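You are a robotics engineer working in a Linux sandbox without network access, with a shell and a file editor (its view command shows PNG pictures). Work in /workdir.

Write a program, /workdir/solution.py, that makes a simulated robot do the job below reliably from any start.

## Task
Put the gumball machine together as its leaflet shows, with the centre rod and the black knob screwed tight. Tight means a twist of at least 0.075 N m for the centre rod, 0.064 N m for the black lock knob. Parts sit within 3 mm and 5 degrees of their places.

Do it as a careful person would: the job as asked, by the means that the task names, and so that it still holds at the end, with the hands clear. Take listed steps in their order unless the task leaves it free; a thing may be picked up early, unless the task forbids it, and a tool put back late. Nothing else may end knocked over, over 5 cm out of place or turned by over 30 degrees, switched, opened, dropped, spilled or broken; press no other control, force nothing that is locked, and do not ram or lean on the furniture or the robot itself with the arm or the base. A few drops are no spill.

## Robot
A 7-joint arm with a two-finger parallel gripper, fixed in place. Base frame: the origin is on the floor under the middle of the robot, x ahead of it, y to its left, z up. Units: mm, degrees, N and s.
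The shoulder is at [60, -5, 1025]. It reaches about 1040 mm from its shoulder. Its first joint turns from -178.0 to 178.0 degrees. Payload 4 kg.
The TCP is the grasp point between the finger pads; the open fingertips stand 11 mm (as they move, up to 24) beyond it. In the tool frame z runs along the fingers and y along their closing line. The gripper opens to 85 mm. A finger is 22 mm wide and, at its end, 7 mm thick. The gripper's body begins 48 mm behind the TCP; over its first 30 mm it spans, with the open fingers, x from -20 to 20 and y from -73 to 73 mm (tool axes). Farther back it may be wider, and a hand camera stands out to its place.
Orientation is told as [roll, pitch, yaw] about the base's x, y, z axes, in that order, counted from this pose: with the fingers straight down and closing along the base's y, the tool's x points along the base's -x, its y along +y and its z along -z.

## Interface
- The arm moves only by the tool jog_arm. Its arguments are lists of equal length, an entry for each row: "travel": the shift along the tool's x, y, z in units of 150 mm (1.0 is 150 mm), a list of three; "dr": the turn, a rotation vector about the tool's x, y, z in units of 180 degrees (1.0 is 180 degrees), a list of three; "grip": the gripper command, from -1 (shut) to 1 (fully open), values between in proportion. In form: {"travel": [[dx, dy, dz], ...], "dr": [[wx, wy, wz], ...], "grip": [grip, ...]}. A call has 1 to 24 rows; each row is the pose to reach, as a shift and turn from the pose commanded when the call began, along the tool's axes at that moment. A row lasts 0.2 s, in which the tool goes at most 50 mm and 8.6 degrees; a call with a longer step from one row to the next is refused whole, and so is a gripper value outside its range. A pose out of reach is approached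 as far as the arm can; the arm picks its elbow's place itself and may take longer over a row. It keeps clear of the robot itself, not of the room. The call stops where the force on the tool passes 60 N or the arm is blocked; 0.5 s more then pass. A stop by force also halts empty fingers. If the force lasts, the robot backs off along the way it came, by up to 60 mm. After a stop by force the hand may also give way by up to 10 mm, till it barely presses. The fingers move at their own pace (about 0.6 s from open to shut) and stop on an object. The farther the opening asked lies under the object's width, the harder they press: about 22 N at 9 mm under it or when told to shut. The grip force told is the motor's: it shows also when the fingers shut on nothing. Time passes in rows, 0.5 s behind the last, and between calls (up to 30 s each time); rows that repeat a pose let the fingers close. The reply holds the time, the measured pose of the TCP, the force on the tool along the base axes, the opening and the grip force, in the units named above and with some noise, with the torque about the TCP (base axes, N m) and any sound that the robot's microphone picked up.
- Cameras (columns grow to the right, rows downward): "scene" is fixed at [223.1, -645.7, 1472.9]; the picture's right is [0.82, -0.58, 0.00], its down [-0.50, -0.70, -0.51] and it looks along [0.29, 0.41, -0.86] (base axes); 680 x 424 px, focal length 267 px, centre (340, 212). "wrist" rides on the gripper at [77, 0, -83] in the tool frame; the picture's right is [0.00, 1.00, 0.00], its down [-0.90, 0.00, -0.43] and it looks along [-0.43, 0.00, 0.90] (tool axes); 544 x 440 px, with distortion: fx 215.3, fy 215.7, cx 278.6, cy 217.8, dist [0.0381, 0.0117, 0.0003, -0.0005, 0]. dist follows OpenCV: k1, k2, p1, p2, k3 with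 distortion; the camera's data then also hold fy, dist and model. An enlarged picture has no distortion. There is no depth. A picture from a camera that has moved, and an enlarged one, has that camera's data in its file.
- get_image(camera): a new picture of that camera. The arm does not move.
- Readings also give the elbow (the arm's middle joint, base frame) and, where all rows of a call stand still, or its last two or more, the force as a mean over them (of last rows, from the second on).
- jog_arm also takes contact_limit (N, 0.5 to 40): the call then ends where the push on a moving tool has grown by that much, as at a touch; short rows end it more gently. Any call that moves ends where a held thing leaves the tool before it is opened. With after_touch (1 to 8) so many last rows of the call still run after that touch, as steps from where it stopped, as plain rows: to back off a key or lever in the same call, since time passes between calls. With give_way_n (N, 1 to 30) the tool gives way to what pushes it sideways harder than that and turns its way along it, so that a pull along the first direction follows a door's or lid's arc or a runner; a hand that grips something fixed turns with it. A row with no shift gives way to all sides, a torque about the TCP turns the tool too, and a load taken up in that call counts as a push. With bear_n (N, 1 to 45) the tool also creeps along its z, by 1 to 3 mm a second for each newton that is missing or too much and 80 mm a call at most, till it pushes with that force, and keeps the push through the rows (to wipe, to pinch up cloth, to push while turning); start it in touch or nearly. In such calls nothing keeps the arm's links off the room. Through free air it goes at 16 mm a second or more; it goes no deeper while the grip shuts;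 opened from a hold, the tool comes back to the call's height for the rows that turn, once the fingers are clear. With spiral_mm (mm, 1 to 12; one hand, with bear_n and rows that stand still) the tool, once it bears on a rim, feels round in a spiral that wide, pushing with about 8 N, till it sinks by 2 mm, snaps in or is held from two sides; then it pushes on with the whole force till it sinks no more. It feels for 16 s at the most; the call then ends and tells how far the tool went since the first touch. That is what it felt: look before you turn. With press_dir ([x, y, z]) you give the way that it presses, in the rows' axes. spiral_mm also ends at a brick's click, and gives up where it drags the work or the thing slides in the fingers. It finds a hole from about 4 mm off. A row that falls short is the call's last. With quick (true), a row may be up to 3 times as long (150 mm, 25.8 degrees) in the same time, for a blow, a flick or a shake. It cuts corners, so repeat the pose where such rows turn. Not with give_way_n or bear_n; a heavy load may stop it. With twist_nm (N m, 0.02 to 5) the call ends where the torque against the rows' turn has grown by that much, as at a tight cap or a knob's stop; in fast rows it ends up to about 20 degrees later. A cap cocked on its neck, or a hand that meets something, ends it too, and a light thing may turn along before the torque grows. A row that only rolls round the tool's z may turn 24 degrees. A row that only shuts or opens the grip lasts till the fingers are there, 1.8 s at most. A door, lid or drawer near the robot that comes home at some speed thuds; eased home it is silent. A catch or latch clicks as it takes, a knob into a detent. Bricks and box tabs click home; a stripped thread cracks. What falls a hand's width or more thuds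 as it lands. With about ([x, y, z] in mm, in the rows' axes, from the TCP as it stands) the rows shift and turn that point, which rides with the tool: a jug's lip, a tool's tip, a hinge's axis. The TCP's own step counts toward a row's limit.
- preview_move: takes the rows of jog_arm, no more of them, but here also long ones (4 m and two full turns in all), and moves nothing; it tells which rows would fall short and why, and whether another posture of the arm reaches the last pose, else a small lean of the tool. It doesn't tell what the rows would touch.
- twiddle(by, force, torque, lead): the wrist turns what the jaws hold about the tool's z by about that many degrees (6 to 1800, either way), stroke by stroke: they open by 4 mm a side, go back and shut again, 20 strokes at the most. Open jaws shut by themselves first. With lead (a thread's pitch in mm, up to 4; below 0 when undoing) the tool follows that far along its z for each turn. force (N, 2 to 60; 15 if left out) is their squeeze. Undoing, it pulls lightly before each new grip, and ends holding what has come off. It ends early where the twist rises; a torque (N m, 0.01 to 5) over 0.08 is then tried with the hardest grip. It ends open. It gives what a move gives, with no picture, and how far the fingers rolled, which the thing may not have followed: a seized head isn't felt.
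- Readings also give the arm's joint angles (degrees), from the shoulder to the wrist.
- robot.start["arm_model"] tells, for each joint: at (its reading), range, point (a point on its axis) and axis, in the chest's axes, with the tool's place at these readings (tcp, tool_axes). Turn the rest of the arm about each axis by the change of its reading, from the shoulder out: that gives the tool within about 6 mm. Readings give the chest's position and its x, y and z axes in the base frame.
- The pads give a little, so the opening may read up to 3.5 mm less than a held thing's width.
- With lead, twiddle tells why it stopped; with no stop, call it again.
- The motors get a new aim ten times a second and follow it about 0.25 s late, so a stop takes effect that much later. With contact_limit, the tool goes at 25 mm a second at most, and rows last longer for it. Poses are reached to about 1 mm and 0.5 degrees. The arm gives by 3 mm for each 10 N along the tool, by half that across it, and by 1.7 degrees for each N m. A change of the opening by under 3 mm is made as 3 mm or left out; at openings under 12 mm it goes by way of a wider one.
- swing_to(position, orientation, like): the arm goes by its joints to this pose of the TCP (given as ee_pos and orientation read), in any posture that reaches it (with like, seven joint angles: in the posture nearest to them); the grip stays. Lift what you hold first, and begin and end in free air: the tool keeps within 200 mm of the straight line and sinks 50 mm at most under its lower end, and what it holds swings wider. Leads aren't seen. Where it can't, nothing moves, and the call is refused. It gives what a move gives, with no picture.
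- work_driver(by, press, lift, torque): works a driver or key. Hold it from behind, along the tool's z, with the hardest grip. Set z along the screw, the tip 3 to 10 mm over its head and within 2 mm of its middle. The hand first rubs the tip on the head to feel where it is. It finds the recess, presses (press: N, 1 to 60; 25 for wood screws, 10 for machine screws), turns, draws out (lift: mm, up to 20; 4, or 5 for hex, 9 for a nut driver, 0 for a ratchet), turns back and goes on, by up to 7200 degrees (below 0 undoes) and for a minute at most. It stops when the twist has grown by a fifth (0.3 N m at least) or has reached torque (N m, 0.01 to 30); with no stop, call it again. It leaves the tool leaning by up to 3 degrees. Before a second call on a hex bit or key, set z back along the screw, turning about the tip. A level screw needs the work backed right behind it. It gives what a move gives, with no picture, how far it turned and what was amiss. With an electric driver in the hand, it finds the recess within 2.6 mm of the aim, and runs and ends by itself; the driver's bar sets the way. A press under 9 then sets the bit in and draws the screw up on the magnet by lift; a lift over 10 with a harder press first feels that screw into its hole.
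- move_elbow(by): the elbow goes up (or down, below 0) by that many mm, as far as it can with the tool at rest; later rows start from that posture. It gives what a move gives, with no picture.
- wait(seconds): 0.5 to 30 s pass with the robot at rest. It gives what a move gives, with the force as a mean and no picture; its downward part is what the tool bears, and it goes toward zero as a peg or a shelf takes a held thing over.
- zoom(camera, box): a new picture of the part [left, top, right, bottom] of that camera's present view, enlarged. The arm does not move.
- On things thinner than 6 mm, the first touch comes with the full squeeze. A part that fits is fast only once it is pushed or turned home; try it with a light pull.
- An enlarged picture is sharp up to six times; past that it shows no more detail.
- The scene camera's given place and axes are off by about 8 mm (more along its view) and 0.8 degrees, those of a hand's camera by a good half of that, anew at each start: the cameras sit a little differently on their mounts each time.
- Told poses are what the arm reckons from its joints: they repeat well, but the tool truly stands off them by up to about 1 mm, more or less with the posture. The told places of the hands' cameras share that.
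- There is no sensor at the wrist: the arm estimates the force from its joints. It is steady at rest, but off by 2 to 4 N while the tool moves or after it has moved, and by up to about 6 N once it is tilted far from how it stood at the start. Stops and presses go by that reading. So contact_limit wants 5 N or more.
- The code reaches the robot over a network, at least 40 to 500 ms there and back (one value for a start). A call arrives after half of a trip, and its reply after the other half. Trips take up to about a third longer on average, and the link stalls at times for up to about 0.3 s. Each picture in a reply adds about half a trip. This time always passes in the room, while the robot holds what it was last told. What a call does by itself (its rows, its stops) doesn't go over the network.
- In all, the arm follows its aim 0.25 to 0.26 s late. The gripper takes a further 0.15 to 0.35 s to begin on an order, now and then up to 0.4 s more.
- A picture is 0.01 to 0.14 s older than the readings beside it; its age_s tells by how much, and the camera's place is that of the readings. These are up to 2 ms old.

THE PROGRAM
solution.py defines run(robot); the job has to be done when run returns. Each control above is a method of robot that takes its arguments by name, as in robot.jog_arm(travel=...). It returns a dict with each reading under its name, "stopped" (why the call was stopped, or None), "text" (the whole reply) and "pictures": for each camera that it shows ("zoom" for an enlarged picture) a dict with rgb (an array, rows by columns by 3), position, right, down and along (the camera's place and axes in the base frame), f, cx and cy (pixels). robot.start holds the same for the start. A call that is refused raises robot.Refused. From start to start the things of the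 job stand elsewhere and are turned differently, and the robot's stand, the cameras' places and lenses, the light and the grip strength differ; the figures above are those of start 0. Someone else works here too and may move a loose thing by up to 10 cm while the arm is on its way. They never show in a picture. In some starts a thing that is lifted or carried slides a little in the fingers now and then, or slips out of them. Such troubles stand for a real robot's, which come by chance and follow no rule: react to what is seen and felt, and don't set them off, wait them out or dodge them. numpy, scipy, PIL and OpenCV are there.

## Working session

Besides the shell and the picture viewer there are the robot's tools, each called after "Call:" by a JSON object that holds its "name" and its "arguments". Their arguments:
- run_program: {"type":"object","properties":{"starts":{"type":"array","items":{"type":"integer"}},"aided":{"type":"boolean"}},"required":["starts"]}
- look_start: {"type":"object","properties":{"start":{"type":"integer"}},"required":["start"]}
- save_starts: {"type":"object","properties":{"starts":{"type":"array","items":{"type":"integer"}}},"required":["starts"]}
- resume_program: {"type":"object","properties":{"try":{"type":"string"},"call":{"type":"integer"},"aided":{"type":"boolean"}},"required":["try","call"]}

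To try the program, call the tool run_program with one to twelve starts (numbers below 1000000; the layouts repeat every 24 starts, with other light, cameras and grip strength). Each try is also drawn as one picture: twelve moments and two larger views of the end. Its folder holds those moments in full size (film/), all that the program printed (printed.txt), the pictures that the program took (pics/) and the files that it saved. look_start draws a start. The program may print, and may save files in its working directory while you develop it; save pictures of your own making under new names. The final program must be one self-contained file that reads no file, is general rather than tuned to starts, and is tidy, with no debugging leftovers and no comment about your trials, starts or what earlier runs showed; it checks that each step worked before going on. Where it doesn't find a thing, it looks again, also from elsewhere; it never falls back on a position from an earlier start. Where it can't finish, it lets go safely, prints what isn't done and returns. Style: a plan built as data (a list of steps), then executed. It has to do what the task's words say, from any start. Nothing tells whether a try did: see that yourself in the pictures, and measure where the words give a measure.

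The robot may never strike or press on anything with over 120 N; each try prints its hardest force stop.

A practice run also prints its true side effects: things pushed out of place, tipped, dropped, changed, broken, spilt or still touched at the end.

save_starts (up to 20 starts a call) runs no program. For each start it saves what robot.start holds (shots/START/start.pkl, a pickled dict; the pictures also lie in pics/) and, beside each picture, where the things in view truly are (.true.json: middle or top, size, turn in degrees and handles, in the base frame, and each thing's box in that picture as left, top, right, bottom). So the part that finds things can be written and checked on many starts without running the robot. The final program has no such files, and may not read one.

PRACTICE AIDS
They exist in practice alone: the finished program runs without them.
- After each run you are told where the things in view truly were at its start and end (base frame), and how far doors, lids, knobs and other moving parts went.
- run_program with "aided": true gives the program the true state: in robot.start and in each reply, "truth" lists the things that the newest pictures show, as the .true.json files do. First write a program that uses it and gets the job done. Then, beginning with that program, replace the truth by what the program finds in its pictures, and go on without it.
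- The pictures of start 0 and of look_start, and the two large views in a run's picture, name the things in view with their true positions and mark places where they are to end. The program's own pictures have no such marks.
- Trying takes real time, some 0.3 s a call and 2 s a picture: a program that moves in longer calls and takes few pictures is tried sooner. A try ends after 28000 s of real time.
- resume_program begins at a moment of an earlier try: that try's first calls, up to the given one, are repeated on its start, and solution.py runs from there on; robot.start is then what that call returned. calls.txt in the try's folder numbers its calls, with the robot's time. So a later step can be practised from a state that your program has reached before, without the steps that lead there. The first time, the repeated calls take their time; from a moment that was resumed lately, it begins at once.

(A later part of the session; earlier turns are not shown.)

```bash
cd /workdir; cat src/a_frames.py src/b_models.py
```

```text
"""Puts the gumball machine together in the order of its leaflet.

Every part has an edge model that is fitted to pictures of the hand camera: where it lies, how
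it sits in the fingers, and whether it has come to rest in its place. Lengths are in mm, angles
in degrees, and a pose is a 4 x 4 matrix.
"""
import copy
from dataclasses import dataclass, replace
from functools import cached_property, lru_cache, partial
from itertools import islice, product

import cv2
import numpy as np
from scipy.ndimage import distance_transform_edt
from scipy.spatial import Delaunay, KDTree
from scipy.spatial.transform import Rotation


class Setback(Exception):
    """Something did not work out; the step may be tried again."""
    attempts = 1


class Missing(Setback):
    """A whole search has been in vain, which uses up several attempts."""
    attempts = 5


# ---------------------------------------------------------------------------------- frames

X, Y, Z = np.eye(3)


def length(v):
    return np.sqrt(np.einsum("...i,...i", v, v))


def unit(v):
    return v / (length(v)[..., None] + 1e-12)


def wrap(angle, period=360):
    return (angle + period / 2) % period - period / 2


def angle_between(a, b):
    return np.degrees(np.arccos(np.clip(unit(a) @ unit(b), -1, 1)))


def bearing(v):
    return np.degrees(np.arctan2(v[1], v[0]))


def toward(angle):
    return np.array([np.cos(np.radians(angle)), np.sin(np.radians(angle)), 0.0])


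def shift(offset):
    pose = np.eye(4)
    pose[:3, 3] = offset
    return pose


def turn(rotation, centre=(0, 0, 0)):
    """The turn by a rotation vector about a point."""
    pose = np.eye(4)
    pose[:3, :3] = cv2.Rodrigues(np.radians(np.asarray(rotation, float)))[0]
    pose[:3, 3] = centre - pose[:3, :3] @ centre
    return pose


def raised(pose, height):
    return shift(Z * height) @ pose


def standing(place, yaw=0.0):
    return shift(place) @ turn(Z * yaw)


def inverse(pose):
    result = np.eye(4)
    result[:3, :3] = pose[:3, :3].T
    result[:3, 3] = -pose[:3, :3].T @ pose[:3, 3]
    return result


def apply(pose, points):
    points = np.asarray(points, float)
    return cv2.transform(points.reshape(-1, 1, 3), pose[:3]).reshape(points.shape) if points.size else points


def place_of(pose):
    return pose[:3, 3]


def yaw_of(pose):
    return bearing(pose[:3, 0])


def lean_of(pose):
    return angle_between(pose[:3, 2], Z)


def rotation_of(pose):
    return Rotation.from_matrix(pose[:3, :3]).as_rotvec(degrees=True)


def gap_between(a, b):
    """The distance and the angle between two poses."""
    step = inverse(a) @ b
    return length(place_of(step)), length(rotation_of(step))


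def motion(amounts):
    """Three shifts and three turns as a pose."""
    return shift(amounts[:3]) @ turn(amounts[3:])


def hand_pose(place, facing, tilt=0.0):
    """Fingers down with the camera on the side `facing`, the tips tilted toward that side."""
    return standing(place, facing) @ turn(X * 180) @ turn(Y * tilt)


# ---------------------------------------------------------------------------------- shapes

SIGHT_STEPS = np.geomspace(0.8, 220, 56)


def within(points, low, high):
    inside = True
    for axis, (least, most) in enumerate(zip(low, high)):
        inside = inside & (points[..., axis] > least) & (points[..., axis] < most)
    return inside


def line(a, b, spacing=2.5):
    """Points along a straight edge, each with the edge's direction."""
    a, b = np.array(a, float), np.array(b, float)
    count = max(2, round(np.linalg.norm(b - a) / spacing))
    points = a + (b - a) * ((np.arange(count) + 0.5) / count)[:, None]
    return np.hstack([points, np.tile(unit(b - a), (count, 1))])


def ring(radius, z, x=0.0, y=0.0, span=(0, 360), count=None):
    count = count or int(np.clip(radius * 2.2, 24, 90))
    angles = span[0] + (np.arange(count) + 0.5) / count * (span[1] - span[0])
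    out = np.array([toward(angle) for angle in angles])
    return np.hstack([out * radius + (x, y, z), np.cross(Z, out)])


def rectangle(x0, x1, y0, y1, z, corner=0.0, spacing=2.5):
    a, b, c, d = x0 + corner, x1 - corner, y0 + corner, y1 - corner
    edges = [line((a, y, z), (b, y, z), spacing) for y in (y0, y1)]
    edges += [line((x, c, z), (x, d, z), spacing) for x in (x0, x1)]
    if corner:
        edges += [ring(corner, z, x, y, (90 * k, 90 * k + 90), 3)
                  for k, (x, y) in enumerate([(b, d), (a, d), (a, c), (b, c)])]
    return np.vstack(edges)


def uprights(xs, ys, z0, z1, spacing=2.5):
    return np.vstack([line((x, y, z0), (x, y, z1), spacing) for x in xs for y in ys])


def moved(pose, edges):
    return np.concatenate([apply(pose, edges[..., :3]), edges[..., 3:] @ pose[:3, :3].T], -1)


def box(x0, x1, y0, y1, z0, z1, corner=0.0):
    """A solid: a box with rounded upright edges; the last entry is the radius of a bore."""
    return ((x0 + x1) / 2, (y0 + y1) / 2, (z0 + z1) / 2,
            abs(x1 - x0) / 2, abs(y1 - y0) / 2, abs(z1 - z0) / 2, corner, 0.0)


def tube(bore, radius, z0, z1):
    return box(-radius, radius, -radius, radius, z0, z1, radius)[:-1] + (bore,)


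class Shape:
    """Solids, for room and for what they hide, and the edges that a picture shows of them."""

    def __init__(self, solids, top=(), others=(), pillars=(), ball=None, paint=None, swatch=None,
                 period=0, disc=False, faint=0.36, sure=0.49):
        self.solids = np.array(solids, float)
        self.top = np.vstack([np.zeros((0, 6)), *top])        # edges that always show from above
        self.others = np.vstack([np.zeros((0, 6)), *others])
        self.pillars = pillars                                # (radius, z0, z1) of upright cylinders
        self.ball = ball                                      # (radius, z) of a glass sphere
        self.paint = paint                                    # the colour at the swatch's points
        self.swatch = None if swatch is None else swatch[:, :3]
        self.period = period                                  # the turn after which it looks the same
        self.disc = disc                                      # round, but for some marks
        self.faint = faint                                    # with less support it counts as not seen
        self.sure = sure                                      # the support needed where it is not expected
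        self.low = (self.solids[:, :3] - self.solids[:, 3:6]).min(0)
        self.high = (self.solids[:, :3] + self.solids[:, 3:6]).max(0)
        self.centre = (self.low + self.high) / 2
        self.radius = np.linalg.norm(self.high - self.centre)

    def distance(self, points, cap):
        """How far points lie outside the solids, up to a cap; below zero inside."""
        nearest = np.full(len(points), float(cap))
        reach = max(cap, 0)
        near = np.flatnonzero(within(points, self.low - reach, self.high + reach))
        for x, y, z, dx, dy, dz, corner, bore in self.solids if len(near) else ():
            close = near[abs(points[near, 2] - z) < dz + reach]
            u, v, w = (abs(points[close] - (x, y, z)) - (dx - corner, dy - corner, dz)).T
            side = np.hypot(np.maximum(u, 0), np.maximum(v, 0)) + np.minimum(np.maximum(u, v), 0) - corner
            if bore:
                side = np.maximum(side, bore - corner - side)
            gap = np.hypot(np.maximum(side, 0), np.maximum(w, 0)) + np.minimum(np.maximum(side, w), 0)
            nearest[close] = np.minimum(nearest[close], gap)
        return nearest

    @cached_property
    def skin(self):
        """Points all over the solids' surface."""
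        patches = []
        for x, y, z, dx, dy, dz, corner, _ in self.solids:
            spacing = np.clip(min(dx, dy) / 3, 4, 14)
            rim = rectangle(x - dx, x + dx, y - dy, y + dy, 0, min(corner, dx, dy), spacing)[:, :3]
            if corner == dx:
                rim = ring(dx, 0, x, y, count=max(12, int(6.3 * dx / spacing)))[:, :3]
            elif not corner:
                rim = np.vstack([rim, [(x + a, y + b, 0) for a in (-dx, dx) for b in (-dy, dy)]])
            patches += [rim + Z * level for level in np.linspace(z - dz, z + dz, int(2 * dz / spacing) + 2)]
        return np.vstack(patches)

    def around(self, point, reach):
        """The same shape with only the edges near a point."""
        part = copy.copy(self)
        part.top, part.others = (edges[length(edges[:, :3] - point) < reach] for edges in (self.top, self.others))
        part.pillars = [pillar for pillar in self.pillars if pillar[2] > point[2] - reach]
        part.paint = None
        return part

    def outlines(self, eyes):
        """The edges of the round sides as seen from each of some places."""
        found = [np.zeros((len(eyes), 0, 6))]
        side = unit(np.cross(Z, eyes))[:, None]
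        for radius, z0, z1 in self.pillars:
            axis = line(Z * z0, Z * z1)
            sight = np.maximum(np.linalg.norm(eyes[:, :2], axis=1), radius)[:, None, None]
            sine = radius / sight
            for sign in (1, -1):
                offset = radius * (sign * side * np.sqrt(1 - sine ** 2) + np.cross(side, Z) * sine)
                found.append(axis + np.concatenate([offset, 0 * offset], 2))
        if self.ball:
            radius, z = self.ball
            back = (eyes - Z * z)[:, None]
            sine = radius / np.linalg.norm(back, axis=2, keepdims=True)
            up = np.cross(unit(back), side)
            cos, sin = ring(1, 0, count=90).T[:2, :, None]
            points = Z * z + radius * (unit(back) * sine + (side * cos + up * sin) * np.sqrt(1 - sine ** 2))
            found.append(np.concatenate([points, up * cos - side * sin], 2))
        return np.concatenate(found, 1)

    def unhidden(self, edges, eye):
        return edges if self.ball else edges[~self.hides(edges[:, :3], eye, -0.1)]

    def edges(self, eye):
        """The edges that the shape itself does not hide from an eye."""
        return self.unhidden(np.vstack([self.top, self.others, self.outlines(eye[None])[0]]), eye)

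    def lying(self, rest):
        """The same shape with those edges for its top that show from above when it lies like `rest`."""
        fallen = copy.copy(self)
        fallen.top = self.unhidden(np.vstack([self.top, self.others]), self.centre + rest[2, :3] * 300)
        fallen.disc, fallen.period = False, 360
        return fallen

    def attitudes(self):
        """The ways in which it may lie after a fall, but for its yaw; broad things only come to lean."""
        for lean in range(0, 181 if self.high[0] < 32 else 31, 15):
            sides = 1 if self.disc or not self.period else max(1, round(24 * np.sin(np.radians(lean))))
            for side in np.arange(sides) * 360 / sides:
                pose = turn(toward(side) * lean)
                yield raised(pose, -apply(pose, self.skin)[:, 2].min())

    def rights_itself(self, pose):
        """Whether it comes to stand on its base when it is let go at a pose."""
        points, volumes = apply(pose, self.skin), self.solids[:, 3:6].prod(1)
        pivot = points[points[:, 2] < points[:, 2].min() + 0.3].mean(0)
        weight = apply(pose, volumes @ self.solids[:, :3] / volumes.sum())
        return lean_of(pose) < 8 or lean_of(pose) < 50 and (pivot - weight) @ unit(pose[:3, 2] * (1, 1, 0)) > 1.5

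    def hides(self, points, eye, margin):
        """Which lines of sight from points to an eye come within a margin of the solids."""
        rays, far = unit(eye - points), length(eye - points)
        closest = np.clip(((self.centre - points) * rays).sum(1), 0, far)
        hidden = length(points + rays * closest[:, None] - self.centre) < self.radius
        points, rays, far, steps = points[hidden], rays[hidden], far[hidden], SIGHT_STEPS + max(margin, 0) * 4
        crossings = (np.unique(self.solids[:, 2]) - points[:, 2:]) / (rays[:, 2:] + 1e-9)
        steps = np.hstack([np.tile(steps, (len(points), 1)), np.maximum(crossings, steps[0])])
        samples = points[:, None] + rays[:, None] * np.minimum(steps, far[:, None] - 30)[..., None]
        hidden[hidden] = (self.distance(samples.reshape(-1, 3), margin) < margin).reshape(steps.shape).any(1)
        return hidden


def face_plate(height):
    """The solid and the edges of the plate by which a front part slides in the rails."""
    top = ([line((-28, y, height - 0.2), (28, y, height - 0.2), 2.5) for y in (-3.8, -0.2)]
           + [line((x, -2.8, height - 0.2), (x, -1.2, height - 0.2), 0.12) for x in (-29.8, 29.8)])
    return (box(-29.7, 29.7, -3.7, -0.3, 0.3, height - 0.3), np.vstack(top),
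            np.vstack([uprights((-29.8, 29.8), (-3.8, -0.2), 2, height - 1, spacing=3.5),
                       rectangle(-29.8, 29.8, -3.8, -0.2, 0.2, spacing=3.5)]))


def body_shape():
    sides = (1, -1)
    return Shape(
        [box(-60, 60, -66, 60, 0, 11, 15), box(-47.5, 47.5, -47.5, 47.5, 11, 93.6, 12), tube(0, 8, 94, 127)]
        + [box(30.6 * s, 37 * s, -57.6, -47, 11, 93) for s in sides]
        + [box(25.2 * s, 30.6 * s, -57.6, -53.3, 11, 93) for s in sides],
        top=[rectangle(-47.6, 47.6, -47.6, 47.6, 93.9, 12), ring(6.4, 129, count=36), ring(5.3, 129, count=36)]
        + [rectangle(33.2 * s, 37 * s, -57.6, -46.6, 94.4, spacing=1.5) for s in sides]
        + [line((25.4 * s, -57.6, 94.4), (30.4 * s, -57.6, 94.4), 1.2) for s in sides],
        others=[rectangle(-59.4, 59.4, -65.4, 59.4, 11.2, 15, spacing=3.5),
                uprights((-37, -25.2, 25.2, 37), (-57.7,), 14, 92, spacing=5)],
        paint="red", swatch=rectangle(-36, 36, -36, 36, 94, spacing=18), period=360)


def chute_shape():
    plate, plate_top, plate_sides = face_plate(35)
    return Shape(
        [plate, box(-16.4, 16.4, -27.5, -25.6, 1.9, 17.6), box(-16.4, 16.4, -27.5, -4, 1.9, 3.3)]
        + [box(14.8 * s, 16.4 * s, -25.6, -4, 1.9, 19.5) for s in (1, -1)],
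        top=[plate_top, line((-15.5, -27.7, 17.8), (15.5, -27.7, 17.8), 1.8)]
        + [line((x, -24.5, 19.7), (x, -5.5, 19.7), 1.8) for x in (-16.55, -14.65, 14.65, 16.55)],
        others=[plate_sides, rectangle(-16.6, 16.6, -27.7, -4, 1.7, spacing=3.5),
                uprights((-16.6, 16.6), (-27.7,), 3, 17, spacing=3.5)],
        paint="plain", swatch=rectangle(-15, 15, -25, -2, 20, spacing=10), period=360)


def coin_shape():
    plate, plate_top, plate_sides = face_plate(47)
    boss = moved(shift((0, 0, 18)) @ turn(X * 90), ring(13, 9.7))
    return Shape(
        [plate, box(-4.6, 4.6, -27.4, -9.5, 6, 26.6), box(-9.5, 9.5, -9.5, -4, 9.5, 26.5)],
        top=[plate_top, rectangle(-4.8, 4.8, -27.6, -9.8, 26.8, 2.3, spacing=1.2)],
        others=[plate_sides, boss, rectangle(-4.8, 4.8, -27.6, -9.8, 5.8, 2.3, spacing=3.5),
                uprights((-4.4, 4.4), (-27.2,), 8, 25, spacing=3.5), line((-8, -3.9, 41), (8, -3.9, 41))],
        paint="gold", swatch=np.vstack([line((-26, -2, 44), (26, -2, 44), 13), line((0, -25, 22), (0, -11, 22), 7),
                                        line((-28, -2, 12), (28, -2, 12), 28)]),
        period=360)


def wheel_shape():
    pockets = [ring(11.4, 10, *toward(angle)[:2] * 30) for angle in (0, 120, 240)]
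    return Shape([tube(8.8, 45.9, 0, 9.9), tube(8.8, 14.9, 10, 20), tube(8.8, 13, 20, 21.9)],
                 top=[ring(46, 10), ring(8.7, 22), ring(13, 22), *pockets],
                 others=[ring(46, 0), ring(15, 20)], paint="light", swatch=ring(43.5, 10, count=12), period=120, disc=True)


def plate_shape():
    springs = [line((27, y + side, 3.7), (42, y + side, 3.7)) for y in (-7, 0, 7) for side in (-1.5, 1.5)]
    return Shape([tube(15.7, 50, 0, 2.5), tube(15.7, 20.4, 2.5, 14.9), box(26, 43, -8, 8, 2.5, 3.5)],
                 top=[ring(50.1, 2.6), ring(15.6, 15), ring(20.5, 15), ring(10.7, 2.7, -31.5, count=48)],
                 others=[ring(20.5, 2.7), *springs], paint="plain", swatch=ring(46, 3, count=12),
                 period=360, disc=True)


def tray_shape():
    return Shape([box(-118, 118, -158, 158, 0, 1, 14)]
                 + [box(112 * s, 119 * s, -150, 150, 0, 11.5) for s in (1, -1)]
                 + [box(-110, 110, 152 * s, 159 * s, 0, 11.5) for s in (1, -1)],
                 top=[rectangle(-119.5, 119.5, -159.5, 159.5, 11.6, 12, spacing=8)],
                 others=[rectangle(-114.5, 114.5, -154.5, 154.5, 11.6, 8, spacing=8)],
                 paint="plain", swatch=rectangle(-105, 105, -145, 145, 4, spacing=40), period=180, faint=0.26)


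def leaflet_shape():
    width, height, lean = 212, 303, 29
    sheet = turn(X * (90 - lean))
    slabs = [(z, (z + 20) * np.tan(np.radians(lean))) for z in np.arange(0, 250, 20)]
    return Shape([box(1 - width, width - 1, y + 1, 188, z, z + 20) for z, y in slabs],
                 top=[moved(sheet, line((-width, 0, 0), (width, 0, 0), 6))]
                 + [moved(sheet, line((x, 0, 0), (x, height / 3, 0), 2.5)) for x in (-width, width)],
                 paint="light", swatch=moved(sheet, line((9 - width, 4, 0), (width - 9, 4, 0), 30)),
                 period=360, faint=0.3)


SHAPES = {
    "body": body_shape(),
    "chute": chute_shape(),
    "coin mechanism": coin_shape(),
    "hopper": Shape([tube(8.8, 53, 0, 3.9), tube(52.8, 55.9, 3.5, 23.9)],
                    top=[ring(56, 24), ring(52.7, 24), ring(8.7, 4, count=36)], others=[ring(56, 3.5)],
                    paint="red", swatch=ring(28, 4, count=12)),
    "dosing wheel": wheel_shape(),
    "brush plate": plate_shape(),
    "centre rod": Shape([tube(0, 3.9, 0, 125), tube(0, 6.9, 10, 14), tube(0, 7.7, 40, 69.8)],
                        top=[ring(3, 126.8, count=16), ring(7.85, 69.9)],
                        others=[ring(7.85, 39.9), ring(7, 14.1), ring(7, 9.9), ring(4, 113.5, count=16),
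                                ring(4, 70, count=16), ring(3, -0.1, count=16)],
                        pillars=[(4, 72, 123), (8.15, 41, 69), (4, 15, 38), (4, 2, 9)], faint=0.26, sure=0.3),
    "globe": Shape([tube(46, 49, 0, 10), tube(48, 57, 10, 24), tube(56, 61, 24, 62), tube(50, 58, 62, 76),
                    tube(38, 50, 76, 86), tube(27, 42, 86, 92), tube(26.4, 29, 92, 104)],
                   top=[ring(26.4, 103.8), ring(26.4, 91.7)], others=[ring(29, 103.9), ring(45.8, 0.4)],
                   ball=(60.9, 44), faint=0.16, sure=0.2),
    "lid": Shape([tube(4.8, 24, 0, 8), tube(4.8, 34.8, 8, 9.9), tube(4.8, 24, 10, 14), tube(4.8, 12.9, 14, 25.9)],
                 top=[ring(35, 10), ring(13, 26), ring(4.7, 26)], others=[ring(13, 17)],
                 paint="red", swatch=ring(26, 14, count=12)),
    "knob": Shape([tube(0, 14.1, 0, 14.4), tube(0, 9, 14, 17.5)],
                  top=[ring(14.3, 14.5, count=48)], others=[ring(14.3, 0.2, count=48), ring(4.3, 0)], pillars=[(14.5, 1, 14)],
                  paint="dark", swatch=ring(9, 12, count=10)),
    "first tray": tray_shape(),
    "second tray": tray_shape(),
    "leaflet": leaflet_shape(),
}


def finger_length(opening):
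    """How far the fingertips stand beyond the TCP; they swing forward as they close."""
    return np.sqrt(57.15 ** 2 - (opening / 2 - 5) ** 2) - 32.9


@lru_cache(maxsize=None)
def hand_shape(opening):
    half, tip = opening / 2, finger_length(opening)
    solids = [box(-20, 20, -64, 64, -78, -48), box(-38, 38, -45, 45, -140, -78, 30), tube(0, 48, -350, -135),
              box(60, 103, -19, 19, -116, -76), box(38, 85, -48, 48, -175, -112), box(-68, -38, -22, 22, -175, -115)]
    for side in (1, -1):
        solids += [box(-11, 11, side * half, side * (half + 7.5), tip - 20, tip),
                   box(-11, 11, side * half, side * (half + 13), tip - 38, tip - 20),
                   box(-14, 14, side * (half + 2), side * (half + 31), tip - 56, tip - 38),
                   box(-20, 20, side * half * 0.6, side * (half + 16), -48, tip - 40),
                   box(-14, 14, side * half, side * (0.55 * half + 50), -48, tip - 52)]
    return Shape(solids)


@dataclass
class Thing:
    shape: Shape
    pose: np.ndarray

    @property
    def middle(self):
        return apply(self.pose, self.shape.centre)

    def room_to(self, other, cap):
        """How far the other thing is away, up to a cap; below zero where they overlap."""
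        if length(self.middle - other.middle) > self.shape.radius + other.shape.radius + cap:
            return cap
        return min(two.shape.distance(apply(inverse(two.pose) @ one.pose, one.shape.skin), cap).min()
                   for one, two in ((self, other), (other, self)))

    @property
    def points(self):
        return apply(self.pose, self.shape.skin)

    @property
    def bottom(self):
        return self.points[:, 2].min()

    def covers(self, points, margin=0):
        """Which points lie over or under its footprint."""
        local = apply(inverse(self.pose), points)[:, :2]
        if self.shape.period and not self.shape.disc:
            return within(local, self.shape.low[:2] - margin, self.shape.high[:2] + margin)
        return length(local) < self.shape.high[0] + margin
```

```bash
cd /workdir; cat src/c_vision.py src/d_arm.py
```

```text
# -------------------------------------------------------------------------------- pictures

DIRECTIONS = 12
SLACKS = (2, 5, 9)


def camera_pose(picture):
    pose = shift(picture["position"])
    axes = np.transpose([picture["right"], picture["down"], picture["along"]])
    pose[:3, :3] = Rotation.from_matrix(axes).as_matrix()
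    return pose


class View:
    """A picture without distortion, with its camera's pose and the hand's pose and opening."""

    def __init__(self, picture, camera, tool=None, opening=None):
        self.rgb = np.asarray(picture["rgb"])
        self.lens = np.array([[picture["f"], 0, picture["cx"] - 0.5],
                              [0, picture.get("fy", picture["f"]), picture["cy"] - 0.5], [0, 0, 1]])
        self.camera, self.tool, self.opening = camera, tool, opening
        self.load = None        # the thing in the fingers
        self.size = np.array(self.rgb.shape[1::-1])
        self.spread = {}

    @property
    def eye(self):
        return place_of(self.camera)

    def project(self, points):
        matrix = self.lens @ inverse(self.camera)[:3]
        pixels = cv2.perspectiveTransform(points.reshape(-1, 1, 3), matrix) if points.size else points
        return pixels.reshape(*points.shape[:-1], 2)

    def onto_level(self, pixels, z):
        """Where the pixels' lines of sight meet a level plane."""
        rays = np.c_[pixels, np.ones(len(pixels))] @ (self.camera[:3, :3] @ np.linalg.inv(self.lens)).T
        return self.eye + rays * ((z - self.eye[2]) / np.minimum(rays[:, 2], -1e-3))[:, None]

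    def shows(self, pixels):
        return within(pixels, (3, 3), self.size - 6)

    def scale(self, point):
        """Pixels to the mm at a point."""
        return self.lens[0, 0] / max(apply(inverse(self.camera), point)[2], 1)

    def trace(self, edges):
        """The pixels of edge points and the edges' normals there."""
        pixels = self.project(edges[..., :3])
        along = unit(self.project(edges[..., :3] + 0.1 * edges[..., 3:]) - pixels)
        return pixels, along[..., ::-1] * (1, -1)

    def look_up(self, picture, pixels, outside, layer=0):
        """The values of a picture, or of layers of one, at pixels."""
        width, height = self.size
        column, row = np.moveaxis((pixels + 0.5).astype(np.int32), -1, 0)
        return np.where(self.shows(pixels), picture.take((layer * height + row) * width + column, mode="clip"), outside)

    @cached_property
    def tone(self):
        return cv2.GaussianBlur(np.sqrt(self.rgb.astype(np.float32)) * 16, (0, 0), 0.9)

    @cached_property
    def contrast(self):
        """For each direction of the normal and each pixel, how clearly a sharp edge passes (0 to 255)."""
        gx, gy = (cv2.Sobel(self.tone, cv2.CV_32F, *order, scale=1 / 8) for order in ((1, 0), (0, 1)))
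        xx, yy, xy = (cv2.GaussianBlur(np.einsum("ijk,ijk->ij", a, b), (0, 0), 0.8)
                      for a, b in ((gx, gx), (gy, gy), (gx, gy)))
        slope = np.sqrt(np.hypot(xx - yy, 2 * xy))
        ridge = np.maximum(slope - 0.8 * cv2.GaussianBlur(slope, (0, 0), 3), 0)
        strength = (255 * ridge / (ridge + 2.5 * np.median(slope) + 0.3)).astype(np.uint8)
        angle = (np.degrees(np.arctan2(2 * xy, xx - yy)) % 360 / 2).astype(np.uint8)
        match = np.cos(np.radians(np.arange(256) + 0.5 - np.arange(0, 180, 180 / DIRECTIONS)[:, None])) ** 16
        return [cv2.multiply(strength, cv2.LUT(angle, table), scale=1 / 255) for table in (255 * match).astype(np.uint8)]

    def evidence(self, pixels, normals, slack):
        """How clearly (0 to 1) an edge of the right direction passes within `slack` pixels of each pixel."""
        slack = min(SLACKS, key=lambda known: abs(known - slack))
        if slack not in self.spread:
            disc = cv2.getStructuringElement(cv2.MORPH_ELLIPSE, (slack // 2 * 2 + 1,) * 2)
            self.spread[slack] = np.array([cv2.GaussianBlur(cv2.dilate(layer, disc), (0, 0), slack / 2.5)
                                           for layer in self.contrast])
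        angle = np.arctan2(normals[..., 1], normals[..., 0], dtype=np.float32)
        layer = (angle * (DIRECTIONS / np.pi) + DIRECTIONS + 0.5).astype(np.int32) % DIRECTIONS
        return self.look_up(self.spread[slack], pixels, 0, layer) / np.float32(255)

    def offsets(self, pixels, normals, reach):
        """How far along its normal the best edge lies from each pixel, and how much it counts."""
        steps = np.arange(-reach - 1, reach + 1.01, 0.5)
        along = normals[:, ::-1] * (1, -1)
        profile = 0
        for aside in (-3, -1.5, 0, 1.5, 3):
            grid = ((pixels + along * aside)[:, None] + normals[:, None] * steps[:, None]).astype(np.float32)
            profile = profile + cv2.remap(self.tone, grid, None, cv2.INTER_LINEAR, borderMode=cv2.BORDER_REPLICATE) / 5
        slope = length(profile[:, 2:] - profile[:, :-2])
        left, middle, right, steps = slope[:, :-2], slope[:, 1:-1], slope[:, 2:], steps[2:-2]
        merit = np.sqrt(middle) * ((middle >= left) & (middle >= right)) * np.exp(-(steps / reach) ** 2)
        best = np.arange(len(pixels)), merit.argmax(1)
        left, middle, right = left[best], middle[best], right[best]
        fraction = np.clip((right - left) / (4 * middle - 2 * left - 2 * right + 1e-6), -0.5, 0.5)
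        weight = (merit[best] > 0) * middle ** 2 / (middle ** 2 + (2.5 * self.grain) ** 2)
        return steps[best[1]] + fraction / 2, weight * self.shows(pixels)

    @cached_property
    def grain(self):
        return float(np.median(length(np.diff(self.tone[::3], axis=1)))) + 0.15

    @cached_property
    def paints(self):
        colour = cv2.GaussianBlur(self.rgb.astype(np.float32), (0, 0), 0.8) + 4
        red, green, blue = colour.transpose(2, 0, 1)
        value = (red + green + blue) / 3
        around = cv2.resize(cv2.medianBlur(cv2.resize(value.astype(np.uint8), (68, 55)), 31), self.size) + 1.0
        span = np.maximum.reduce([red, green, blue]) - np.minimum.reduce([red, green, blue])
        gold = (red > 1.35 * blue) & (green > 1.3 * blue) & (green > 0.55 * red) & (red > 0.92 * green)
        glare = (value > 1.3 * around) & (cv2.blur(gold.astype(np.float32), (13, 13)) > 0.05)
        return {"red": (red > 1.45 * green) & (red > 1.45 * blue) & (green < 1.35 * blue), "gold": gold | glare,
                "light": (span < 0.45 * value) & (value > 0.9 * around),
                "dark": value < 0.8 * around, "plain": span < 0.3 * value}

    def busy(self, points, reach):
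        """How clearly (0 to 1) any edge shows near each of some points; fully outside the picture."""
        size = int(2 * reach * self.scale(points.mean(0))) + 1
        edges = cv2.dilate(cv2.blur(np.max(self.contrast, 0), (3, 3)), np.ones((size, size), np.uint8))
        return self.look_up(edges, self.project(points), 255) / 255

    def painted(self, points, paint):
        """Which of the points have a colour; those outside the picture count half."""
        return self.look_up(self.paints[paint], self.project(points), 0.5)


@dataclass
class Fit:
    pose: np.ndarray
    support: float      # how well the edges in view agree with the pictures, 0 to 1
    seen: float         # the share of the edges that is in view
    merit: float        # the sum of what speaks for the pose, less what chance would give


def edges_in_view(shape, pose, view, blinds=()):
    """The shape's edges that a view shows past the hand and other things, and their share."""
    edges = moved(pose, shape.edges(apply(inverse(pose), view.eye)))
    count = len(edges)
    edges = edges[view.shows(view.project(edges[:, :3]))]
    if view.tool is not None:
        blinds = [*blinds, (hand_shape(round(view.opening)), view.tool, 0.4)]
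    if view.load and view.load.shape is not shape and not view.load.shape.ball:
        blinds = [*blinds, (view.load.shape, view.load.pose, 1.0)]
    for blind, where, margin in blinds:
        back = inverse(where)
        edges = edges[~blind.hides(apply(back, edges[:, :3]), apply(back, view.eye), margin)]
    return edges, len(edges) / max(count, 1)


def pixel_rates(view, points, axes):
    """How the points' pixels move with the six small motions in the frame `axes`."""
    pixels, back = view.project(points), inverse(axes)
    return np.stack([view.project(apply(axes @ motion(0.01 * step) @ back, points)) - pixels
                     for step in np.eye(6)], 2) / 0.01


def search(sights, axes, spread, count=3):
    """The best few distinct motions within `spread` that lay the edges onto the pictures' edges."""
    free = spread > 0
    random = np.random.default_rng(0)
    traces = []
    for view, edges in sights:
        edges = edges[::len(edges) * len(sights) // 240 + 1]
        traces.append((view, *view.trace(edges), pixel_rates(view, edges[:, :3], axes)))
    sway = np.sqrt(np.mean(np.vstack([(rates ** 2).sum(1) for *_, rates in traces]), 0)) + 1e-6

    def best_around(centre, ranges, tries):
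        pixels = np.maximum(ranges * sway, 1)[free]
        slack = max(1, 1.3 * (np.prod(2 * pixels) / tries) ** (1 / free.sum()))
        amounts = centre + np.vstack([np.zeros(6), random.uniform(-1, 1, (tries, 6)) * ranges])
        scores = sum(view.evidence(at + (amounts @ rates.reshape(-1, 6).T).reshape(-1, *at.shape), normals, slack).sum(1)
                     for view, at, normals, rates in traces)
        return amounts[np.argsort(-scores)], min(slack, 9)

    ranked, slack = best_around(np.zeros(6), spread, 3000)
    found = []
    while len(ranked) and len(found) < count:
        near = np.minimum(spread, 2 * slack / sway)
        found.append(best_around(ranked[0], near, 800)[0][0])
        ranked = ranked[(abs(ranked - ranked[0]) * sway).max(1) > 2.5 * slack]
    return found


def misfit(view, edges, reach):
    """The edges' normals in the picture, their offsets from its edges, and robust weights."""
    pixels, normals = view.trace(edges)
    offsets, weights = view.offsets(pixels, normals, reach)
    return normals, offsets, weights / (1 + (offsets / (reach / 3.5)) ** 2)


def settle(sights, axes, spread):
    """The small motion that lays the edges exactly onto the pictures' edges."""
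    total = np.eye(4)
    stiffness = np.diag(1 / np.maximum(spread, 1e-4) ** 2)
    for reach in (5, 4, 3, 3, 2, 2, 2):
        left, right = stiffness.copy(), np.zeros(6)
        for view, edges in sights:
            edges = moved(total, edges)
            normals, offsets, weights = misfit(view, edges, reach)
            rates = np.einsum("mi,mij->mj", normals, pixel_rates(view, edges[:, :3], axes))
            left += (rates.T * weights) @ rates / 4
            right += (rates.T * weights) @ offsets / 4
        total = axes @ motion(np.linalg.solve(left, right)) @ inverse(axes) @ total
    return total


def judge(shape, pose, views, blinds=(), slack=2):
    scores, shares, colours = [np.zeros(0)], [0.0], []
    for view in views:
        edges, share = edges_in_view(shape, pose, view, blinds)
        if len(edges) > 10:
            scores.append(view.evidence(*view.trace(edges), slack))
            shares.append(share)
            if shape.paint:
                colours.append(view.painted(apply(pose, shape.swatch), shape.paint).mean())
    scores = np.concatenate(scores)
    colour = min(1, 0.3 + 1.4 * np.mean(colours)) if colours else 1
    scores *= colour
    return Fit(pose, scores.sum() / max(len(scores), 1), max(shares), (scores - 0.15).sum())


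def fit(shape, pose, views, spread, blinds=(), axes=None, give=None, trust=1.03):
    """Fits a shape near a pose.

    `spread` is the range searched for the three shifts and three turns in the frame `axes` (the
    base's axes at the shape's middle, if none is given), and `give` how readily each of them
    yields in the fine fit. A pose farther off has to be `trust` times as good as the nearest.
    """
    def sights_at(where):
        sights = [(view, edges_in_view(shape, where, view, blinds)[0]) for view in views]
        return [(view, edges) for view, edges in sights if len(edges) > 10]

    def settled(amounts):
        guess = axes @ motion(amounts) @ inverse(axes) @ pose
        for _ in range(2):
            guess = settle(sights_at(guess), axes, np.array(give or spread, float)) @ guess
        return judge(shape, guess, views, blinds)

    axes = shift(apply(pose, shape.centre)) if axes is None else axes
    sights = sights_at(pose)
    if not sights:
        return Fit(pose, 0.0, 0.0, 0.0)
    nearest = settled(np.zeros(6))
    best = max(map(settled, search(sights, axes, np.array(spread, float))), key=lambda found: found.merit)
    return best if best.merit > trust * nearest.merit else nearest


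def best_turned(shape, pose, views, step, blinds=()):
    """The pose, turned about its own axis by that multiple of a step at which it looks right."""
    turned = [pose @ turn(Z * yaw) for yaw in np.arange(0, shape.period, step)]
    return max(turned, key=lambda pose: judge(shape, pose, views, blinds, 5).support)


def scan(shape, rest, view, taken=(), count=4, coarse=False):
    """The likeliest poses in a view, with their scores, of a shape that lies like `rest` anywhere.

    Places within the `taken` things are left out.
    """
    def scores(pose, shifts, samples):
        outlines = shape.outlines(apply(inverse(pose), view.eye - shifts))
        chosen = np.linspace(0, len(shape.top) + outlines.shape[1] - 1, samples).astype(int)
        top = moved(pose, shape.top[chosen[chosen < len(shape.top)]])
        edges = np.concatenate([np.broadcast_to(top, (len(shifts), *top.shape)),
                                moved(pose, outlines[:, chosen[len(top):] - len(shape.top)])], 1)
        edges[..., :3] += shifts[:, None]
        return view.evidence(*view.trace(edges), stride + 1).mean(1)

    stride = 8 if coarse else 4
    anchor = apply(rest, shape.top[:, :3].mean(0))
    grid = np.mgrid[2:view.size[0]:stride, 2:view.size[1]:stride].reshape(2, -1).T
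    if shape.radius < 40:
        busy = cv2.blur(np.max(view.contrast, 0), (int(shape.radius * view.scale(anchor)) + 3,) * 2)
        busy = view.look_up(busy, grid, 0)
        grid = grid[busy > np.quantile(busy, 0.6)]
    spots = view.onto_level(grid, anchor[2])
    spots = spots[reach_to(spots) < 1150]
    for thing in taken:
        spots = spots[~thing.covers(spots)]
    yaws = [0] if shape.disc or not shape.period else np.arange(0, shape.period, np.clip(400 / shape.radius, 4, 10))
    found = []
    for yaw in yaws:
        pose, shifts = turn(Z * yaw, anchor) @ rest, spots - anchor
        colour = np.ones(len(shifts))
        if shape.paint:
            swatch = apply(pose, shape.swatch[::len(shape.swatch) // 8 + 1])
            colour = view.painted(swatch + shifts[:, None], shape.paint).mean(1)
        shifts, weight = shifts[colour > 0.3], np.minimum(1, 0.3 + colour[colour > 0.3])
        for samples, kept in ((48, 600), (160, 60)) if len(yaws) == 1 else ((16, 700), (40, 100), (120, 5)):
            merit = weight * np.concatenate([scores(pose, some, samples)
                                             for some in np.array_split(shifts, len(shifts) // 1000 + 1)])
            best = np.argsort(-merit)[:kept]
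            shifts, weight, merit = shifts[best], weight[best], merit[best]
        found += [(score, shift(offset) @ pose) for score, offset in zip(merit, shifts)]
    return distinct(shape, found, count)


def distinct(shape, found, count):
    """The best few of some scored poses, without those that repeat a better one."""
    kept = []
    for score, pose in sorted(found, key=lambda entry: -entry[0]):
        if all(length(apply(pose, shape.centre) - apply(other, shape.centre)) > max(10, shape.radius / 4)
               or not shape.disc and abs(wrap(yaw_of(pose) - yaw_of(other), shape.period or 1)) > 25
               for _, other in kept):
            kept.append((score, pose))
            if len(kept) == count:
                break
    return kept


def calibrate(shape, poses, views, mount):
    """The camera's pose on the hand, and the shape's pose, at which all views agree.

    `poses` are the shape's poses as fitted to each view alone with the present `mount`.
    """
    marks = []
    for pose, view in zip(poses, views):
        edges = edges_in_view(shape, pose, view)[0]
        normals, offsets, weights = misfit(view, edges, 2)
        pixels = view.project(edges[:, :3]) + normals * offsets[:, None]
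        marks.append((apply(inverse(pose), edges[:, :3]), pixels, normals, np.sqrt(weights)))

    def errors(amounts):
        pose = poses[0] @ motion(amounts[6:])
        for view in views:
            view.camera = view.tool @ mount @ motion(amounts[:6])
        return np.concatenate([((view.project(apply(pose, points)) - pixels) * normals).sum(1) * weights
                               for view, (points, pixels, normals, weights) in zip(views, marks)])

    amounts = np.zeros(12)
    stiffness = np.diag([0.1] * 3 + [10] * 3 + [0] * 3 + [1e6, 1e6, 0])
    for _ in range(6):
        now = errors(amounts)
        rates = np.array([(errors(amounts + 0.01 * step) - now) / 0.01 for step in np.eye(12)])
        amounts -= np.linalg.solve(rates @ rates.T + stiffness, rates @ now + stiffness @ amounts)
    return mount @ motion(amounts[:6]), poses[0] @ motion(amounts[6:]), np.sqrt(np.mean(errors(amounts) ** 2))


# ------------------------------------------------------------------------------------- arm

SHOULDER = np.array([60.0, 0.0, 1025.0])
UPPER_ARM, FOREARM, HAND = 420.8, 314.4, 309.5
LONGEST_REACH, STEEPEST_NOD, WIDEST_ROLL = 724, 110, 162
WIDEST_OPENING = 85.2


def wrist_of(pose):
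    return place_of(pose) - pose[:3, 2] * HAND - SHOULDER


def reach_to(points):
    return length((points - SHOULDER)[..., :2])


def facing_of(pose):
    """The side of the hand on which the camera is."""
    return bearing(pose[:3, 0] + np.cross(Z, pose[:3, 1]))


def tilt_of(pose):
    """The rotation vector by which the fingers are tilted from straight down."""
    return unit(np.cross(pose[:3, 2], Z)) * (180 - lean_of(pose))


def roll_of(pose):
    return wrap(facing_of(pose) - bearing(wrist_of(pose)))


def posture_for(pose):
    """The joints' angles at a pose, with the elbow up."""
    def corner(a, b, opposite):
        return np.degrees(np.arccos(np.clip((a * a + b * b - opposite ** 2) / (2 * a * b), -1, 1)))

    def swivel(start, end, axis):
        return np.degrees(np.arctan2(np.cross(start, end) @ axis, start @ end))

    wrist, fingers = wrist_of(pose), pose[:3, 2]
    lift = angle_between(wrist, Z) - corner(UPPER_ARM, length(wrist), FOREARM)
    bend = 180 - corner(UPPER_ARM, FOREARM, length(wrist))
    across = toward(bearing(wrist) + 90)
    forearm = turn(across * (lift + bend))[:3, 2]
    hinge = np.cross(forearm, fingers)
    side = 1 if hinge @ across > 0 else -1
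    return [bearing(wrist), lift, 0, bend, swivel(across, side * hinge, -forearm),
            side * angle_between(forearm, fingers), swivel(side * hinge, -pose[:3, 1], -fingers)]


def reachable(pose, slack=0.0):
    return (330 - slack < length(wrist_of(pose)) < LONGEST_REACH + slack
            and abs(roll_of(pose)) < WIDEST_ROLL + slack and posture_for(pose)[5] < STEEPEST_NOD + slack)


def drawn_in(pose):
    """The pose, drawn toward the robot as far as the arm's length calls for."""
    wrist = wrist_of(pose)
    allowed = np.sqrt(max((LONGEST_REACH - 4) ** 2 - wrist[2] ** 2, 0))
    return shift(toward(bearing(wrist)) * min(0, allowed - length(wrist[:2]))) @ pose


def home(outward):
    """A pose high over the near edge of the table."""
    return hand_pose(SHOULDER + toward(outward) * 450 + Z * 100, outward)


def path(start, goal, stride, twist):
    """Poses on the straight way to a goal, rolling the way round that the last joint allows."""
    spin = roll_of(goal) - roll_of(start) + wrap(bearing(wrist_of(goal)) - bearing(wrist_of(start)))
    way, tilt, sway = place_of(goal - start), tilt_of(start), tilt_of(goal) - tilt_of(start)
    count = int(max(length(way) / stride, (abs(spin) + length(sway)) / twist)) + 1
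    return [shift(place_of(start) + way * share) @ turn(tilt + sway * share)
            @ hand_pose(0 * Z, facing_of(start) + spin * share) for share in np.arange(1, count + 1) / count]


class Arm:
    """The robot's controls, in terms of poses."""

    def __init__(self, robot):
        self.robot = robot
        self.grip = 1.0
        self.read(robot.start)
        self.lens = robot.start["pictures"]["wrist"]
        self.mount = inverse(self.pose) @ camera_pose(self.lens)

    def read(self, reply):
        self.pose = shift(reply["ee_pos"])
        self.pose[:3, :3] = Rotation.from_euler("xyz", reply["orientation"], degrees=True).as_matrix() * (-1, 1, -1)
        self.opening = reply["opening"]
        self.force = np.array(reply["force"])
        self.joints = np.array(reply["joint angles"])
        return reply

    def jog(self, start, poses, **options):
        """Runs rows to poses reckoned from `start`; tells why they stopped, if they did."""
        steps = [inverse(start) @ pose for pose in poses]
        reply = self.read(self.robot.jog_arm(travel=[(place_of(step) / 150).tolist() for step in steps],
                                             dr=[(rotation_of(step) / 180).tolist() for step in steps],
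                                             grip=[self.grip] * len(steps), **options))
        return reply["stopped"] or ("out of reach" if "out of reach" in reply["text"] else None)

    def follow(self, poses, **options):
        start = self.pose
        for part in np.array_split(poses, len(poses) // 23 + 1):
            stop = self.jog(start, [*part, part[-1]], **options)
            if stop:
                return stop
            start = part[-1]
        return None

    def move(self, *goals, stride=35):
        poses = [self.pose]
        for goal in goals:
            poses += path(poses[-1], goal, stride, 8)
        stop = self.follow(poses[1:])
        if stop:
            raise Setback(f"the arm stopped on its way ({stop})")

    def trim(self, goal):
        """Goes a short way to a goal, and takes up what is left of it."""
        for _ in range(4):
            distance, angle = gap_between(self.pose, goal)
            if distance < 0.3 and angle < 0.25:
                return
            self.move(goal, stride=8)

    def feel(self, goal, stride, limit=7):
        """Moves toward a goal until something is touched; tells whether something was."""
        return self.follow(path(self.pose, goal, stride, 3), contact_limit=limit) is not None

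    def open_to(self, opening):
        self.grip = float(np.clip(2 * opening / WIDEST_OPENING - 1, -1, 1))
        self.jog(self.pose, [self.pose] * 2)

    def twiddle(self, **options):
        """Turns what the fingers hold; tells how far, and whether the twist has stopped them."""
        reply = self.read(self.robot.twiddle(**options))
        self.grip = 2 * self.opening / WIDEST_OPENING - 1
        return abs(reply["fingers rolled"]), "torque" in (reply["stopped"] or "")

    def unwind(self):
        """Rolls the open hand back from the end of the last joint."""
        excess = self.joints[6] - np.clip(self.joints[6], -110, 110)
        if excess:
            self.follow([self.pose @ turn(Z * excess * share) for share in np.linspace(0, 1, 10)[1:]])

    def folded_over(self):
        """Whether the wrist is bent the other way than the elbow-up posture has it."""
        return abs(self.joints[4]) > 100 or self.joints[5] < 0 and posture_for(self.pose)[5] > 45

    def raise_elbow(self):
        if abs(self.joints[2]) > 20:
            self.read(self.robot.move_elbow(by=300))

    def swing(self, goal):
        """Goes to a pose in the elbow-up posture, whatever posture the arm is in."""
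        angles = Rotation.from_matrix(goal[:3, :3] * (-1, 1, -1)).as_euler("xyz", degrees=True)
        self.read(self.robot.swing_to(position=place_of(goal).tolist(), orientation=angles.tolist(),
                                      like=[float(angle) for angle in posture_for(goal)]))

    def view(self, point, width):
        """A picture by the hand camera, enlarged so that it spans `width` at a point."""
        camera = self.pose @ self.mount
        whole = View(self.lens, camera)
        half = whole.size / 2 * np.clip(width * whole.scale(point) / whole.size[1], 0.15, 1)
        middle = np.clip(whole.project(point), half, whole.size - half)
        frame = np.rint([*(middle - half), *(middle + half)]).astype(int).tolist()
        return View(self.robot.zoom(camera="wrist", box=frame)["pictures"]["zoom"], camera, self.pose, self.opening)

    def vantage(self, point, distance, facing, tilt, slant):
        """The hand's pose from which the camera sees a point clear of the fingers, `slant` to one side."""
        pose = hand_pose(point, facing, tilt)
        sight = (pose @ self.mount @ turn(X * 14) @ turn(Y * slant))[:3, 2]
        return drawn_in(shift(-sight * distance) @ pose @ shift(-place_of(self.mount)))
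```

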